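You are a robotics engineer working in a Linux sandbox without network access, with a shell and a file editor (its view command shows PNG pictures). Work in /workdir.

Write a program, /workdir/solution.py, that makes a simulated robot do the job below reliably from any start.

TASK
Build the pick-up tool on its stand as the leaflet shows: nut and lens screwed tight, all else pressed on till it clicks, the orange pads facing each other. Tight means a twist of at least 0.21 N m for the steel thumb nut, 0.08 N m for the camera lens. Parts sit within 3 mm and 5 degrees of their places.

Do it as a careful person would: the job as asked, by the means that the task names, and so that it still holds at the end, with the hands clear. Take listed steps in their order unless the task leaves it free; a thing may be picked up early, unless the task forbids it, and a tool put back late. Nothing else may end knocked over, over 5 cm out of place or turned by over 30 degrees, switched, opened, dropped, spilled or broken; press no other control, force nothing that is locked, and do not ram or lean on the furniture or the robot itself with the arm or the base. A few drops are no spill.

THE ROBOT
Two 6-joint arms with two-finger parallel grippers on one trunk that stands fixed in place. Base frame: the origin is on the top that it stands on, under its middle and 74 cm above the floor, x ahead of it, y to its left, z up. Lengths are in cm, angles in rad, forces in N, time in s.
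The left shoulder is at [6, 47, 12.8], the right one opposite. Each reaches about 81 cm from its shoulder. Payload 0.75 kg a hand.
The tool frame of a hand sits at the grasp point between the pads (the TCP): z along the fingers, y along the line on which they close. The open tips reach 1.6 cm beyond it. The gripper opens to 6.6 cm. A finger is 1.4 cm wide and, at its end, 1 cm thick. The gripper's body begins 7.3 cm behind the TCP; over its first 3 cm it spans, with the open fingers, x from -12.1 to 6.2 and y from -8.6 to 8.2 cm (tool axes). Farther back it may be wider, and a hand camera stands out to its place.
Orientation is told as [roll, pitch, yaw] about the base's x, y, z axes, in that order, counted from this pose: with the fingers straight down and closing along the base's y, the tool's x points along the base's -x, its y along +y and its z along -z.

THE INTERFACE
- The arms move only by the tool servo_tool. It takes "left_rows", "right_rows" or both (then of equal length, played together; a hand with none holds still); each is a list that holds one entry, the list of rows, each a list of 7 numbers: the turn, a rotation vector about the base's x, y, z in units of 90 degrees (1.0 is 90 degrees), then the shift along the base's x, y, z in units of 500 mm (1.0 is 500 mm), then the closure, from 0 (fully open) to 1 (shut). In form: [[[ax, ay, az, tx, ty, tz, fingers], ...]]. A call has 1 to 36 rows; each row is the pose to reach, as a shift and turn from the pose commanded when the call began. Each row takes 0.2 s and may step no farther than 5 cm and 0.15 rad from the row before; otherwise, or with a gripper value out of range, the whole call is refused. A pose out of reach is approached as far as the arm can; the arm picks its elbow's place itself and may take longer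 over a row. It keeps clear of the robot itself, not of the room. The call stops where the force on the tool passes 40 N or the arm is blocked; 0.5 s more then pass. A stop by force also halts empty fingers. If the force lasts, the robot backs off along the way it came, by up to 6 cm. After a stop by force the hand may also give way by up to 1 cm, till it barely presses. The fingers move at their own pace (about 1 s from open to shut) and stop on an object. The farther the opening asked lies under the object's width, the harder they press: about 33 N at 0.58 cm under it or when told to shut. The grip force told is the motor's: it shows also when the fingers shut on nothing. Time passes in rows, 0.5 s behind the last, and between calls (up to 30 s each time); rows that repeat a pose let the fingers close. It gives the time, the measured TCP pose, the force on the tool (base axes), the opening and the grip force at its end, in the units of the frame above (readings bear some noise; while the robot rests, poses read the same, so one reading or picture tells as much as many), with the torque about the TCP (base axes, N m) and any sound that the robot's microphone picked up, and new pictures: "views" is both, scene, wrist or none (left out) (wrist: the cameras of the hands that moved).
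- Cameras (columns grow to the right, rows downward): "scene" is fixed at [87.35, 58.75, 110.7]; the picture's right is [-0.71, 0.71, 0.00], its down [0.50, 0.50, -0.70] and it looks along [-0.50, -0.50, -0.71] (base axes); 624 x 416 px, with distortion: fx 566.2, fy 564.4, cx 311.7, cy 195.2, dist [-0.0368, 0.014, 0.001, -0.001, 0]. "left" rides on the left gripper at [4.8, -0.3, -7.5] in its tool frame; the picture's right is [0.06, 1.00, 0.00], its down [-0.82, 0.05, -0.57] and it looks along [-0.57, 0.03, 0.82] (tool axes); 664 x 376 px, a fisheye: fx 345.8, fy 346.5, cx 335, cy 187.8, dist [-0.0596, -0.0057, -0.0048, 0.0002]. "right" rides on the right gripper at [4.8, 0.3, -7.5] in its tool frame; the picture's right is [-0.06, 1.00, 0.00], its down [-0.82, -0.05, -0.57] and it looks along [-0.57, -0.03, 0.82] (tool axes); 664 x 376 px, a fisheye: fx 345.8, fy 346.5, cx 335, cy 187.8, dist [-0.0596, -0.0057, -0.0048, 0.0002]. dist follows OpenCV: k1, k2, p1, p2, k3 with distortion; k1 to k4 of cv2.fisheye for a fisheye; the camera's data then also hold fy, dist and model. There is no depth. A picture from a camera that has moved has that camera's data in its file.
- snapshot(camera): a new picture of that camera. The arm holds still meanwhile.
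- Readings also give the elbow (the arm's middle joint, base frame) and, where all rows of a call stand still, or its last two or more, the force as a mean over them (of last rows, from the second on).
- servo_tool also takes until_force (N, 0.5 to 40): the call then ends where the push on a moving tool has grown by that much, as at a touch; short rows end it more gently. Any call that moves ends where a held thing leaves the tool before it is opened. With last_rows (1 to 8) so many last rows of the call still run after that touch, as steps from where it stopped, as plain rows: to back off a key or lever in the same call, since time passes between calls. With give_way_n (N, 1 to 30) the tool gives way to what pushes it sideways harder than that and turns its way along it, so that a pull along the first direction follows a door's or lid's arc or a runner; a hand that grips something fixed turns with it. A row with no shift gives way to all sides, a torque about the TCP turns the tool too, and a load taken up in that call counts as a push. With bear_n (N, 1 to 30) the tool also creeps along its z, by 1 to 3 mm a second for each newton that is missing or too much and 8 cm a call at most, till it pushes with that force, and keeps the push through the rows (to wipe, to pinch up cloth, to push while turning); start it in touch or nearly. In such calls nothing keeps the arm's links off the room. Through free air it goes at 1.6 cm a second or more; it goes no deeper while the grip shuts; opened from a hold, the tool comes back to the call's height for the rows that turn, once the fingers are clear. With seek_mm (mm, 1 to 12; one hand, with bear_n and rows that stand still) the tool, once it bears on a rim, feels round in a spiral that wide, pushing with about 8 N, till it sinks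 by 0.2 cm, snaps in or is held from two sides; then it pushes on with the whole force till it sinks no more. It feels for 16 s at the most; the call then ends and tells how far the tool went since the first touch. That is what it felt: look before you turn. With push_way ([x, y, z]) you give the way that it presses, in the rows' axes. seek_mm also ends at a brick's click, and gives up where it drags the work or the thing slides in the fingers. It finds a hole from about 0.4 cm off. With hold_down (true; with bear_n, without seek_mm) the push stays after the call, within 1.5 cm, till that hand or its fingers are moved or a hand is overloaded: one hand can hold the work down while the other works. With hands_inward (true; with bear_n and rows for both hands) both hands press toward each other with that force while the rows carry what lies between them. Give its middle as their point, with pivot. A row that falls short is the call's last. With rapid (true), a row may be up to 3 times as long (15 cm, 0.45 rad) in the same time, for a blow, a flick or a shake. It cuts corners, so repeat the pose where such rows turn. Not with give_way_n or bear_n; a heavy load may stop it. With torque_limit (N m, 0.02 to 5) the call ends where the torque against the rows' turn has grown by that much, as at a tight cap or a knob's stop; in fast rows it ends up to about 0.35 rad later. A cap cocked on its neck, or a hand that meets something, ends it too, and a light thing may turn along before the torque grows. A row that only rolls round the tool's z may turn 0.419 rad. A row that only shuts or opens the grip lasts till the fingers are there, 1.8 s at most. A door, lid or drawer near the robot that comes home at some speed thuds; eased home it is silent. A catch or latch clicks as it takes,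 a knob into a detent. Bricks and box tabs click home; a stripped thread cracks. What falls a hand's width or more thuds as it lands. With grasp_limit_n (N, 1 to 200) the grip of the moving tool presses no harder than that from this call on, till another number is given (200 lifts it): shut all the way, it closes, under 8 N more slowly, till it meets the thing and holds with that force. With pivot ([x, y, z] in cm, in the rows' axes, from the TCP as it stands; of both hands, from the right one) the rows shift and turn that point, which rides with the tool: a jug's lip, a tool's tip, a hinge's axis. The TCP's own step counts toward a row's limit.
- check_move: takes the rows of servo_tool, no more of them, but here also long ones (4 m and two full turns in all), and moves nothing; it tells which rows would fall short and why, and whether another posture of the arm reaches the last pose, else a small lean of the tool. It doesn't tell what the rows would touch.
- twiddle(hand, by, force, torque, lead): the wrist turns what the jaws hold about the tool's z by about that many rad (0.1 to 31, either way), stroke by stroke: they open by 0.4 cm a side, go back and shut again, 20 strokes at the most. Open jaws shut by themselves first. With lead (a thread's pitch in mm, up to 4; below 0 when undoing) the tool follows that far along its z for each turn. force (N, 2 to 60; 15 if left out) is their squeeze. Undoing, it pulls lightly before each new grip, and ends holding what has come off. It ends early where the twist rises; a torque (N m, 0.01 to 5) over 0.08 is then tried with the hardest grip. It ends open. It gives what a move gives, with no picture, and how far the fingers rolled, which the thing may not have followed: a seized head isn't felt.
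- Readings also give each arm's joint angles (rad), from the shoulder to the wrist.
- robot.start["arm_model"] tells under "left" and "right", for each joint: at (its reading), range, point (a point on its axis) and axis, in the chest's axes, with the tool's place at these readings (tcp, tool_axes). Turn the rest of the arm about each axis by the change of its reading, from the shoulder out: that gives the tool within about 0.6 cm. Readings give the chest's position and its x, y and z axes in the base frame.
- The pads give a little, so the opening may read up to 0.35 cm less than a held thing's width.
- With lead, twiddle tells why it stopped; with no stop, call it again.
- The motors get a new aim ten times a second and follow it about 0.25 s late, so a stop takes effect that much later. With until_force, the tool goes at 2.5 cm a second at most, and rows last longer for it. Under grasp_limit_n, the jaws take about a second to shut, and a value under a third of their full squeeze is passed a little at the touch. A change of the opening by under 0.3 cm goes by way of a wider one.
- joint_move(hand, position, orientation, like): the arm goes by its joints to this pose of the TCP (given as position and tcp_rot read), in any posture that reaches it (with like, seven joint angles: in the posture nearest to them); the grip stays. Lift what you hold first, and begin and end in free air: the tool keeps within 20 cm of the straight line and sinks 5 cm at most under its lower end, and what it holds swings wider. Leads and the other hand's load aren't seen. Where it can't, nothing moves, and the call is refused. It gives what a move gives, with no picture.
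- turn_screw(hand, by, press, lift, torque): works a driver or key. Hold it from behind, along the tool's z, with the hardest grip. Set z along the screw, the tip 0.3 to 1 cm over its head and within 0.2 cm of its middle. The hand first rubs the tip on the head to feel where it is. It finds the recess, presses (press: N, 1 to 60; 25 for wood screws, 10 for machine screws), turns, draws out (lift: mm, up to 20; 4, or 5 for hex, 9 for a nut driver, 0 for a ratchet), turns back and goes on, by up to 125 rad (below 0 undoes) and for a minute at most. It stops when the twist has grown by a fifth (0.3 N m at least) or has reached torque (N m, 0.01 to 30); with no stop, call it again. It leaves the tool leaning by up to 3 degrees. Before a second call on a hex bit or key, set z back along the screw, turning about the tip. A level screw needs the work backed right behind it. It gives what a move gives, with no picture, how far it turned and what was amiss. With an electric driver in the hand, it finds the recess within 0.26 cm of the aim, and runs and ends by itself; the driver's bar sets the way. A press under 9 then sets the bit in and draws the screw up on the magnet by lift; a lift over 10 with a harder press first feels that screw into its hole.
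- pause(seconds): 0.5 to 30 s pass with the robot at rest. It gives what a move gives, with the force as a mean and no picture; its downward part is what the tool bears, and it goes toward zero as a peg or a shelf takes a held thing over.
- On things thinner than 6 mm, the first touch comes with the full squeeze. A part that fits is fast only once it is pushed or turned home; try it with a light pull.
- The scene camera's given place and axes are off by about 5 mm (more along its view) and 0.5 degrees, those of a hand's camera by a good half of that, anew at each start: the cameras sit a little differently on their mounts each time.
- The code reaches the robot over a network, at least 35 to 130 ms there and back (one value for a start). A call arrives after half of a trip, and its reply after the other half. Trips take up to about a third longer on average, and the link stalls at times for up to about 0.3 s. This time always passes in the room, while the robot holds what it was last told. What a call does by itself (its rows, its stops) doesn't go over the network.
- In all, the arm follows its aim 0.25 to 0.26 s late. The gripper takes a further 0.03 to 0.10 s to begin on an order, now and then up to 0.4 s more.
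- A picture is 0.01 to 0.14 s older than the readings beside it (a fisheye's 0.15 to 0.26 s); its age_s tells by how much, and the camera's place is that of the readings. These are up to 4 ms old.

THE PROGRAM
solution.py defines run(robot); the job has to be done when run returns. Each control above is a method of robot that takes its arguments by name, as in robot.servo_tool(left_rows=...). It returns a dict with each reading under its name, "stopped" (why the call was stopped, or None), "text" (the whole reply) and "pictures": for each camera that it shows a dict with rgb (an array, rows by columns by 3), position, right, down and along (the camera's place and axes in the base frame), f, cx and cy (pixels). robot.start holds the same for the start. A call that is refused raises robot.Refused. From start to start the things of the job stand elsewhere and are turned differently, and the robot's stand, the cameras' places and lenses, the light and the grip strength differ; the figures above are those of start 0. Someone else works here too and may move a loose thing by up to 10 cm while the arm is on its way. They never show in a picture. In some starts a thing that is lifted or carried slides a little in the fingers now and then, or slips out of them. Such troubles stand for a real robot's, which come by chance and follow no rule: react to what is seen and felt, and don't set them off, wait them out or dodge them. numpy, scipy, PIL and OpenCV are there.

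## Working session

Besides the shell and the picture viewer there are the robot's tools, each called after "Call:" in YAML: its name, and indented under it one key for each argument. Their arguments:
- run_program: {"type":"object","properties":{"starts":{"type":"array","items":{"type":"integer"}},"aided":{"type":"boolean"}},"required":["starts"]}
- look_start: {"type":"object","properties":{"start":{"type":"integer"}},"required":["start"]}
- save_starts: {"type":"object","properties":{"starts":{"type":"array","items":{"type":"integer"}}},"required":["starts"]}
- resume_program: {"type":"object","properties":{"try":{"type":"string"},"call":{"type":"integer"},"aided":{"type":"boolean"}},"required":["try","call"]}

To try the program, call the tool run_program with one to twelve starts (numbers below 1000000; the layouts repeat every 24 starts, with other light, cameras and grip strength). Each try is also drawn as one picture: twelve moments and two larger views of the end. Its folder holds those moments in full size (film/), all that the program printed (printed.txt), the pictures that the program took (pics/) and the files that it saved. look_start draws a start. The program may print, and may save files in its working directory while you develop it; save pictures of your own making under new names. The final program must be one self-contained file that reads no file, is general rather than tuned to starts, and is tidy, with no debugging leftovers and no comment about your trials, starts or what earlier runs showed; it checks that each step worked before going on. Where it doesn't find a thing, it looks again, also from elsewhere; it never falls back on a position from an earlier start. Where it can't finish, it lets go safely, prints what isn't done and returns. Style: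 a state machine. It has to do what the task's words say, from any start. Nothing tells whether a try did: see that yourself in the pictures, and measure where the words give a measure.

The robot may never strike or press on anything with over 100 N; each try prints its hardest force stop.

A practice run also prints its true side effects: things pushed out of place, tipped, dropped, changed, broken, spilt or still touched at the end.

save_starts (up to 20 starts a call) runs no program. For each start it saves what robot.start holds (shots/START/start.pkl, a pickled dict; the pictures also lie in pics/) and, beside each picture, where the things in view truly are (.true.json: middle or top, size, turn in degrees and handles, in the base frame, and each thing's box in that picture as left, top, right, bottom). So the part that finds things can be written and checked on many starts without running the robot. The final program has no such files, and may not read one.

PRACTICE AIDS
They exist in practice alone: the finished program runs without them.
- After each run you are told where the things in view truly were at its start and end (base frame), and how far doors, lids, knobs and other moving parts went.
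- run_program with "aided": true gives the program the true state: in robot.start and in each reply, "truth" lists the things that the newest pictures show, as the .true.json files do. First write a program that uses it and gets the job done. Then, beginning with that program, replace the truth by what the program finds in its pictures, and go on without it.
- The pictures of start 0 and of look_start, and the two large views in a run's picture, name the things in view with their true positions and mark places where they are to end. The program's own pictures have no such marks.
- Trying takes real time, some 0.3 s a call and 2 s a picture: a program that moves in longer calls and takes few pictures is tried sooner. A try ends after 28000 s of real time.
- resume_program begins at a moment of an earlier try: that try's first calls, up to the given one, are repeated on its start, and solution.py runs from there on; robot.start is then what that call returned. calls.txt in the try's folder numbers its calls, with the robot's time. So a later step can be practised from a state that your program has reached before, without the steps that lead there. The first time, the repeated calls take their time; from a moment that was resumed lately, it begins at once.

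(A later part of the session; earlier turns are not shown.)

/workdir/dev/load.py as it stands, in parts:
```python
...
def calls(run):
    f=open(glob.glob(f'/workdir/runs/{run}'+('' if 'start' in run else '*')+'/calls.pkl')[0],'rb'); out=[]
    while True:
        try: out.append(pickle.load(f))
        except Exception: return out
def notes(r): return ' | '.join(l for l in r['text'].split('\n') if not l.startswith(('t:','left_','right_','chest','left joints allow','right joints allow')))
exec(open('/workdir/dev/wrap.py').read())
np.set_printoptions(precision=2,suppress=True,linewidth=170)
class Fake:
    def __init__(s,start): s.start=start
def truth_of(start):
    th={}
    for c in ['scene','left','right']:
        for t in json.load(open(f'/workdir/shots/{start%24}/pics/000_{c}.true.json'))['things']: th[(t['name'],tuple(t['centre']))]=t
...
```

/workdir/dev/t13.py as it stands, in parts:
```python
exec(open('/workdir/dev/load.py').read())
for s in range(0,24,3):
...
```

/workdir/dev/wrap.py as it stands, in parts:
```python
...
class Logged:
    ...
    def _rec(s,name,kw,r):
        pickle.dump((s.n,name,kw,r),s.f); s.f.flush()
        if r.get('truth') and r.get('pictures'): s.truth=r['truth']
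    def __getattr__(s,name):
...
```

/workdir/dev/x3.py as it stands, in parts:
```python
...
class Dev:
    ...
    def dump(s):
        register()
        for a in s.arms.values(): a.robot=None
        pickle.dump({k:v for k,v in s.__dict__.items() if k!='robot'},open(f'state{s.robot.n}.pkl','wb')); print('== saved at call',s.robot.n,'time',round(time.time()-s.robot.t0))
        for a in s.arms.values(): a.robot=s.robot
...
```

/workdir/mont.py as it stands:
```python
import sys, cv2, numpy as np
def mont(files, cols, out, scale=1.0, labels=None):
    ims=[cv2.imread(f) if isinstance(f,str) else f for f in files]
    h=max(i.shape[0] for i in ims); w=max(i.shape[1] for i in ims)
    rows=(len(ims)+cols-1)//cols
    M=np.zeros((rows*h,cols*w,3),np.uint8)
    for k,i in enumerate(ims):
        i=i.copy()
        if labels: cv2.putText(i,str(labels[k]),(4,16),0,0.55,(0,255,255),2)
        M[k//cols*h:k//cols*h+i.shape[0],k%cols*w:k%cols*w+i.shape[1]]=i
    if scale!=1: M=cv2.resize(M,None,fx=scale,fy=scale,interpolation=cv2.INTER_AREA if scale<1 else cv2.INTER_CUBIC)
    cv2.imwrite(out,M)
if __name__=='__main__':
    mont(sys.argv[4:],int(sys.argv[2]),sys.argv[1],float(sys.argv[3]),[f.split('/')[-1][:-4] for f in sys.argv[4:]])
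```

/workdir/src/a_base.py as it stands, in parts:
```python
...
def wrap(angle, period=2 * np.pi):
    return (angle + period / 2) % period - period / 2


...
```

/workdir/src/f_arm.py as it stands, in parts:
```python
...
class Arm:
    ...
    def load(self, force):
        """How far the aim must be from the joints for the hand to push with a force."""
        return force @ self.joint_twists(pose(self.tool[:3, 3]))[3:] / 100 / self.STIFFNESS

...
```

Call:
run_program:
  starts: [5,6,10,11,14,15]
  aided: true

```text
start 5: the program ran to its end; ended at 1383 s after 914 calls; force stops 0; side effects: none; picture: runs/042_start5/film.png
truly, at the start (base frame, cm): adapter plate middle [6.9, 15.6, 1.2], turned 2.0 degrees; steel thumb nut middle [9.5, -19.3, 1.0], turned -167.0 degrees; red air coupling middle [19.9, 26.8, 1.3], turned -140.0 degrees; blue air coupling middle [21.8, -42.9, 1.3], turned 158.0 degrees; black camera middle [15.3, 33.9, 2.5], turned -39.0 degrees; camera lens middle [38.4, 16.8, 1.8], turned 96.0 degrees; ring light middle [22.2, 13.1, 0.8], turned -166.0 degrees; white diffuser middle [29.2, 3.2, 0.6], turned 68.0 degrees; gripper body middle [20.7, -23.7, 2.0], turned 116.0 degrees; vacuum block middle [32.1, -27.9, 3.1], turned -115.0 degrees; gripper finger middle [3.9, -12.8, 2.2], turned 15.0 degrees; suction cup middle [24.9, -9.3, 1.0], turned 155.0 degrees; gripper finger middle [19.2, 5.8, 2.2], turned 31.0 degrees; suction cup middle [24.9, -15.1, 1.0], turned -114.0 degrees; leaflet middle [49.4, -14.3, 13.3], turned -93.0 degrees; finger rest middle [14.2, -31.0, 0.7], turned -90.0 degrees
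truly, at the end (base frame, cm): adapter plate middle [12.6, -6.1, 5.5], turned -90.0 degrees; steel thumb nut middle [12.7, -6.0, 7.6], turned 67.0 degrees; red air coupling middle [8.8, -3.5, 6.4], turned -53.0 degrees; blue air coupling middle [8.8, -6.9, 6.4], turned 115.0 degrees; black camera middle [12.6, 0.5, 7.6], turned 1.0 degrees; camera lens middle [12.6, 0.5, 11.3], turned 86.0 degrees; ring light middle [12.6, 0.5, 12.3], turned -74.0 degrees; white diffuser middle [29.2, 3.2, 0.6], turned 68.0 degrees; gripper body middle [10.9, -12.3, 7.1], turned -90.0 degrees; vacuum block middle [16.0, -12.2, 8.2], turned -89.0 degrees; gripper finger middle [10.9, -13.7, 11.3], turned 90.0 degrees; suction cup middle [16.0, -13.8, 11.5], turned -42.0 degrees; gripper finger middle [10.9, -10.8, 11.3], turned -90.0 degrees; suction cup middle [16.0, -10.6, 11.5], turned -2.0 degrees; finger rest middle [14.2, -31.0, 0.7], turned -90.0 degrees; leaflet middle [49.4, -14.3, 13.3], turned -93.0 degrees
[914 1383s] Not mounted: diffuser
[914 1383s] Not all the mounted parts are clicked in.
[914 1383s] END real 1660

start 6: the program ran to its end; ended at 368 s after 277 calls; force stops 1, the hardest at 40 N; side effects: none; picture: runs/042_start6/film.png
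truly, at the start (base frame, cm): adapter plate middle [12.8, 29.0, 1.2], turned -33.0 degrees; steel thumb nut middle [34.7, -10.1, 1.0], turned 41.0 degrees; red air coupling middle [24.8, 2.3, 1.3], turned -75.0 degrees; blue air coupling middle [37.0, -23.4, 1.3], turned 81.0 degrees; black camera middle [12.6, 15.3, 2.5], turned -117.0 degrees; camera lens middle [25.1, 10.0, 1.8], turned 123.0 degrees; ring light middle [35.8, 11.2, 0.8], turned 115.0 degrees; white diffuser middle [40.4, 34.5, 0.6], turned -8.0 degrees; gripper body middle [3.3, -16.3, 2.0], turned -44.0 degrees; vacuum block middle [25.7, -6.5, 3.1], turned 96.0 degrees; gripper finger middle [16.2, -13.6, 2.2], turned 88.0 degrees; suction cup middle [10.2, -35.1, 1.0], turned 176.0 degrees; gripper finger middle [20.0, -42.7, 2.2], turned -91.0 degrees; suction cup middle [25.5, -29.4, 1.0], turned 163.0 degrees; leaflet middle [51.5, 4.6, 13.3], turned -90.0 degrees; finger rest middle [14.2, -26.0, 0.7], turned -90.0 degrees
truly, at the end (base frame, cm): adapter plate middle [12.4, 28.6, 1.2], turned -4.0 degrees; steel thumb nut middle [34.7, -10.1, 1.0], turned 41.0 degrees; red air coupling middle [24.8, 2.3, 1.3], turned -75.0 degrees; blue air coupling middle [37.0, -23.4, 1.3], turned 81.0 degrees; black camera middle [12.6, 15.3, 2.5], turned -117.0 degrees; camera lens middle [25.1, 10.0, 1.8], turned 123.0 degrees; ring light middle [35.8, 11.2, 0.8], turned 115.0 degrees; white diffuser middle [40.3, 35.1, 0.6], turned -7.0 degrees; gripper body middle [3.3, -16.3, 2.0], turned -44.0 degrees; vacuum block middle [25.7, -6.5, 3.1], turned 96.0 degrees; gripper finger middle [16.2, -13.6, 2.2], turned 88.0 degrees; suction cup middle [10.2, -35.1, 1.0], turned 176.0 degrees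; gripper finger middle [20.0, -42.7, 2.2], turned -91.0 degrees; suction cup middle [25.5, -29.4, 1.0], turned 163.0 degrees; finger rest middle [14.2, -26.0, 0.7], turned -90.0 degrees; leaflet middle [49.4, 10.8, 13.3], turned -94.0 degrees
[59 109s] Trouble: the plate does not go in.
[82 137s] Trouble: the plate does not go in.
[102 161s] Trouble: the plate does not go in.
[122 186s] Trouble: the plate does not go in.
[161 238s] Trouble: no hand can get at the plate.
[217 299s] Trouble: the plate does not go in.
[234 316s] Trouble: the plate does not go in.
[277 368s] Not mounted: plate, nut, blue coupling, red coupling, vacuum block, gripper body, camera, lens, cup, cup, finger, finger, ring light, diffuser
[277 368s] END real 487

start 10: the program ran to its end; ended at 1507 s after 1067 calls; force stops 0; side effects: none; picture: runs/042_start10/film.png
truly, at the start (base frame, cm): adapter plate middle [5.8, 24.0, 1.2], turned -70.0 degrees; steel thumb nut middle [28.4, 21.1, 1.0], turned -168.0 degrees; red air coupling middle [35.6, 22.8, 1.3], turned 96.0 degrees; blue air coupling middle [20.6, 5.6, 1.3], turned -129.0 degrees; black camera middle [21.3, 25.8, 2.5], turned -128.0 degrees; camera lens middle [30.1, -11.1, 1.8], turned -76.0 degrees; ring light middle [22.8, -1.5, 0.8], turned -118.0 degrees; white diffuser middle [30.3, 11.7, 0.6], turned 128.0 degrees; gripper body middle [32.0, -4.2, 2.0], turned 16.0 degrees; vacuum block middle [23.3, -22.4, 3.1], turned -123.0 degrees; gripper finger middle [35.8, 0.3, 2.2], turned -77.0 degrees; suction cup middle [32.2, -17.4, 1.0], turned -174.0 degrees; gripper finger middle [16.6, -9.2, 2.2], turned 92.0 degrees; suction cup middle [-0.6, -29.0, 1.0], turned 176.0 degrees; leaflet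 middle [50.4, -2.6, 13.3], turned -90.0 degrees; finger rest middle [14.2, -21.0, 0.7], turned -90.0 degrees
truly, at the end (base frame, cm): adapter plate middle [12.8, 3.9, 5.5], turned -90.0 degrees; steel thumb nut middle [12.7, 4.0, 7.6], turned -126.0 degrees; red air coupling middle [8.9, 6.5, 6.4], turned -107.0 degrees; blue air coupling middle [9.0, 3.1, 6.4], turned -115.0 degrees; black camera middle [12.7, 10.5, 7.6], turned -180.0 degrees; camera lens middle [12.7, 10.5, 11.3], turned 116.0 degrees; ring light middle [22.8, -1.5, 0.8], turned -118.0 degrees; white diffuser middle [30.3, 11.7, 0.6], turned 128.0 degrees; gripper body middle [11.0, -2.3, 7.1], turned 90.0 degrees; vacuum block middle [16.1, -2.3, 8.2], turned -90.0 degrees; gripper finger middle [27.2, 3.5, 0.7], turned -179.0 degrees; suction cup middle [16.1, -3.9, 11.5], turned 94.0 degrees; gripper finger middle [11.0, -3.7, 11.3], turned 90.0 degrees; suction cup middle [16.1, -0.7, 11.5], turned -129.0 degrees; finger rest middle [14.2, -21.0, 0.7], turned -90.0 degrees
[371 526s] Trouble: the red coupling does not sit in its place.
[404 565s] Trouble: the red coupling does not sit in its place.
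[449 623s] Trouble: the vacuum block slipped out of the right hand.
[626 846s] Trouble: the hand has no room to turn the lens.
[633 855s] Trouble: the hand has no room to turn the lens.
[870 1188s] Trouble: the hand did not get down to the cup.
[956 1300s] Trouble: the finger slipped out of the right hand.
[965 1312s] Trouble: no hand can get at the finger.
[981 1344s] Trouble: the finger is not where it was.
[997 1371s] Trouble: the finger is not where it was.
[1014 1404s] Trouble: the finger is not where it was.
[1032 1441s] Trouble: the finger is not where it was.
[1048 1471s] Trouble: the finger is not where it was.
[1064 1500s] Trouble: the finger is not where it was.
[1067 1507s] Not mounted: finger, ring light, diffuser
[1067 1507s] END real 1816

start 11: the program ran to its end; ended at 1115 s after 712 calls; force stops 0; side effects: none; picture: runs/042_start11/film.png
truly, at the start (base frame, cm): adapter plate middle [17.0, -15.2, 1.2], turned -35.0 degrees; steel thumb nut middle [-0.2, -33.1, 1.0], turned 174.0 degrees; red air coupling middle [11.4, 22.0, 1.3], turned 172.0 degrees; blue air coupling middle [29.1, 16.4, 1.3], turned -55.0 degrees; black camera middle [35.0, -29.2, 2.5], turned -49.0 degrees; camera lens middle [12.1, 1.4, 1.8], turned -179.0 degrees; ring light middle [20.9, -30.6, 0.8], turned 0.0 degrees; white diffuser middle [1.5, -20.2, 0.6], turned 177.0 degrees; gripper body middle [28.5, 37.9, 2.0], turned 103.0 degrees; vacuum block middle [16.0, 13.5, 3.1], turned 169.0 degrees; gripper finger middle [15.4, 26.7, 2.2], turned 36.0 degrees; suction cup middle [35.5, 26.6, 1.0], turned -85.0 degrees; gripper finger middle [6.7, 11.3, 2.2], turned -33.0 degrees; suction cup middle [34.0, 16.3, 1.0], turned 96.0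 degrees; finger rest middle [20.8, 26.0, 0.7], turned 90.0 degrees
truly, at the end (base frame, cm): adapter plate middle [22.3, 1.0, 5.5], turned 90.0 degrees; steel thumb nut middle [22.3, 1.0, 7.6], turned 31.0 degrees; red air coupling middle [26.1, -1.6, 6.4], turned 18.0 degrees; blue air coupling middle [26.0, 1.8, 6.5], turned 95.0 degrees; black camera middle [22.6, -5.7, 7.9], turned -90.0 degrees; camera lens middle [22.0, -5.7, 11.6], turned -10.0 degrees; ring light middle [21.8, -5.7, 12.6], turned 119.0 degrees; white diffuser middle [1.5, -20.2, 0.6], turned 177.0 degrees; gripper body middle [24.0, 7.2, 7.1], turned 90.0 degrees; vacuum block middle [18.9, 7.1, 8.2], turned 90.0 degrees; gripper finger middle [24.0, 5.7, 11.3], turned 90.0 degrees; suction cup middle [18.9, 5.5, 11.5], turned 133.0 degrees; gripper finger middle [24.0, 8.6, 11.3], turned -89.0 degrees; suction cup middle [18.9, 8.7, 11.5], turned -55.0 degrees; finger rest middle [20.8, 26.0, 0.7], turned 90.0 degrees
[712 1114s] Not mounted: diffuser
[712 1114s] Not all the mounted parts are clicked in.
[712 1114s] END real 1345

start 14: the program ran to its end; ended at 157 s after 93 calls; force stops 0; side effects: none; picture: runs/042_start14/film.png
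truly, at the start (base frame, cm): adapter plate middle [8.2, 23.1, 1.2], turned -118.0 degrees; steel thumb nut middle [23.1, -2.0, 1.0], turned -126.0 degrees; red air coupling middle [-2.3, -13.3, 1.3], turned -45.0 degrees; blue air coupling middle [26.0, -28.9, 1.3], turned 158.0 degrees; black camera middle [33.4, 9.3, 2.5], turned 120.0 degrees; camera lens middle [23.8, 11.7, 1.8], turned 179.0 degrees; ring light middle [32.0, 18.1, 0.8], turned 47.0 degrees; white diffuser middle [23.0, 22.5, 0.6], turned -178.0 degrees; gripper body middle [29.4, -22.2, 2.0], turned -175.0 degrees; vacuum block middle [31.2, -5.1, 3.1], turned 113.0 degrees; gripper finger middle [32.7, -15.9, 2.2], turned 31.0 degrees; suction cup middle [26.0, 3.8, 1.0], turned 129.0 degrees; gripper finger middle [5.8, -14.9, 2.2], turned 18.0 degrees; suction cup middle [22.7, -6.8, 1.0], turned 106.0 degrees; leaflet middle [50.4, -4.9, 13.3], turned -93.0 degrees; finger rest middle [14.2, -26.0, 0.7], turned -90.0 degrees
truly, at the end (base frame, cm): adapter plate middle [19.9, 6.9, 5.7], turned -91.0 degrees; steel thumb nut middle [23.1, -2.0, 1.0], turned -126.0 degrees; red air coupling middle [-2.3, -13.3, 1.3], turned -45.0 degrees; blue air coupling middle [26.0, -28.9, 1.3], turned 158.0 degrees; black camera middle [33.4, 9.3, 2.5], turned 120.0 degrees; camera lens middle [23.9, 11.5, 2.0], turned 178.0 degrees; ring light middle [32.0, 18.1, 0.8], turned 47.0 degrees; white diffuser middle [23.0, 22.5, 0.6], turned -178.0 degrees; gripper body middle [29.4, -22.2, 2.0], turned -175.0 degrees; vacuum block middle [31.2, -5.1, 3.1], turned 113.0 degrees; gripper finger middle [32.7, -15.9, 2.2], turned 31.0 degrees; suction cup middle [26.0, 3.8, 1.0], turned 129.0 degrees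; gripper finger middle [5.8, -14.9, 2.2], turned 18.0 degrees; suction cup middle [22.7, -6.8, 1.0], turned 106.0 degrees; finger rest middle [14.2, -26.0, 0.7], turned -90.0 degrees; leaflet middle [50.4, -4.9, 13.3], turned -93.0 degrees
[47 105s] Trouble: the plate slipped out of the left hand.
[69 130s] Trouble: no hand can get at the plate.
[77 138s] Trouble: no hand can get at the plate.
[93 157s] Trouble: no hand can get at the plate.
[93 157s] Not mounted: plate, nut, blue coupling, red coupling, vacuum block, gripper body, camera, lens, cup, cup, finger, finger, ring light, diffuser
[93 157s] END real 229

start 15: the program ran to its end; ended at 1112 s after 808 calls; force stops 1, the hardest at 49 N; side effects: none; picture: runs/042_start15/film.png
truly, at the start (base frame, cm): adapter plate middle [5.0, 25.7, 1.2], turned 121.0 degrees; steel thumb nut middle [21.4, 17.9, 1.0], turned 151.0 degrees; red air coupling middle [15.1, 10.8, 1.3], turned -105.0 degrees; blue air coupling middle [19.2, -36.5, 1.3], turned 93.0 degrees; black camera middle [23.0, -5.2, 2.5], turned 29.0 degrees; camera lens middle [32.0, 12.3, 1.8], turned 161.0 degrees; ring light middle [21.4, 25.9, 0.8], turned -133.0 degrees; white diffuser middle [24.2, 3.3, 0.6], turned 51.0 degrees; gripper body middle [26.3, -39.5, 2.0], turned 132.0 degrees; vacuum block middle [34.8, -29.9, 3.1], turned 121.0 degrees; gripper finger middle [3.5, -13.2, 2.2], turned -76.0 degrees; suction cup middle [17.4, -19.1, 1.0], turned -113.0 degrees; gripper finger middle [0.9, -30.2, 2.2], turned 34.0 degrees; suction cup middle [5.2, -23.3, 1.0], turned -153.0 degrees; finger rest middle [14.2, -31.0, 0.7], turned -90.0 degrees; leaflet middle [50.7, -6.4, 13.3], turned -94.0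 degrees
truly, at the end (base frame, cm): adapter plate middle [12.8, -6.0, 5.5], turned -90.0 degrees; steel thumb nut middle [12.7, -6.0, 7.6], turned -170.0 degrees; red air coupling middle [9.0, -3.5, 6.4], turned 80.0 degrees; blue air coupling middle [9.0, -6.9, 6.4], turned 7.0 degrees; black camera middle [12.7, 0.6, 7.6], turned -1.0 degrees; camera lens middle [12.7, 0.6, 11.3], turned -31.0 degrees; ring light middle [21.4, 25.9, 0.8], turned -133.0 degrees; white diffuser middle [24.2, 3.3, 0.6], turned 51.0 degrees; gripper body middle [11.0, -12.2, 7.1], turned 91.0 degrees; vacuum block middle [16.1, -12.2, 8.2], turned -90.0 degrees; gripper finger middle [3.5, -13.2, 2.2], turned -76.0 degrees; suction cup middle [16.1, -13.8, 11.5], turned 2.0 degrees; gripper finger middle [11.0, -13.7, 11.3], turned 91.0 degrees; suction cup middle [16.1, -10.6, 11.5], turned -70.0 degrees; finger rest middle [14.2, -31.0, 0.7], turned -90.0 degrees; leaflet middle [50.7, -6.4, 13.3], turned -94.0 degrees
[35 70s] Trouble: the plate is not where it was.
[759 1037s] Trouble: the hand did not get down to the finger.
[785 1075s] Trouble: the hand did not get down to the finger.
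[808 1112s] Not mounted: finger, ring light, diffuser
[808 1112s] Not all the mounted parts are clicked in.
[808 1112s] END real 1324
```

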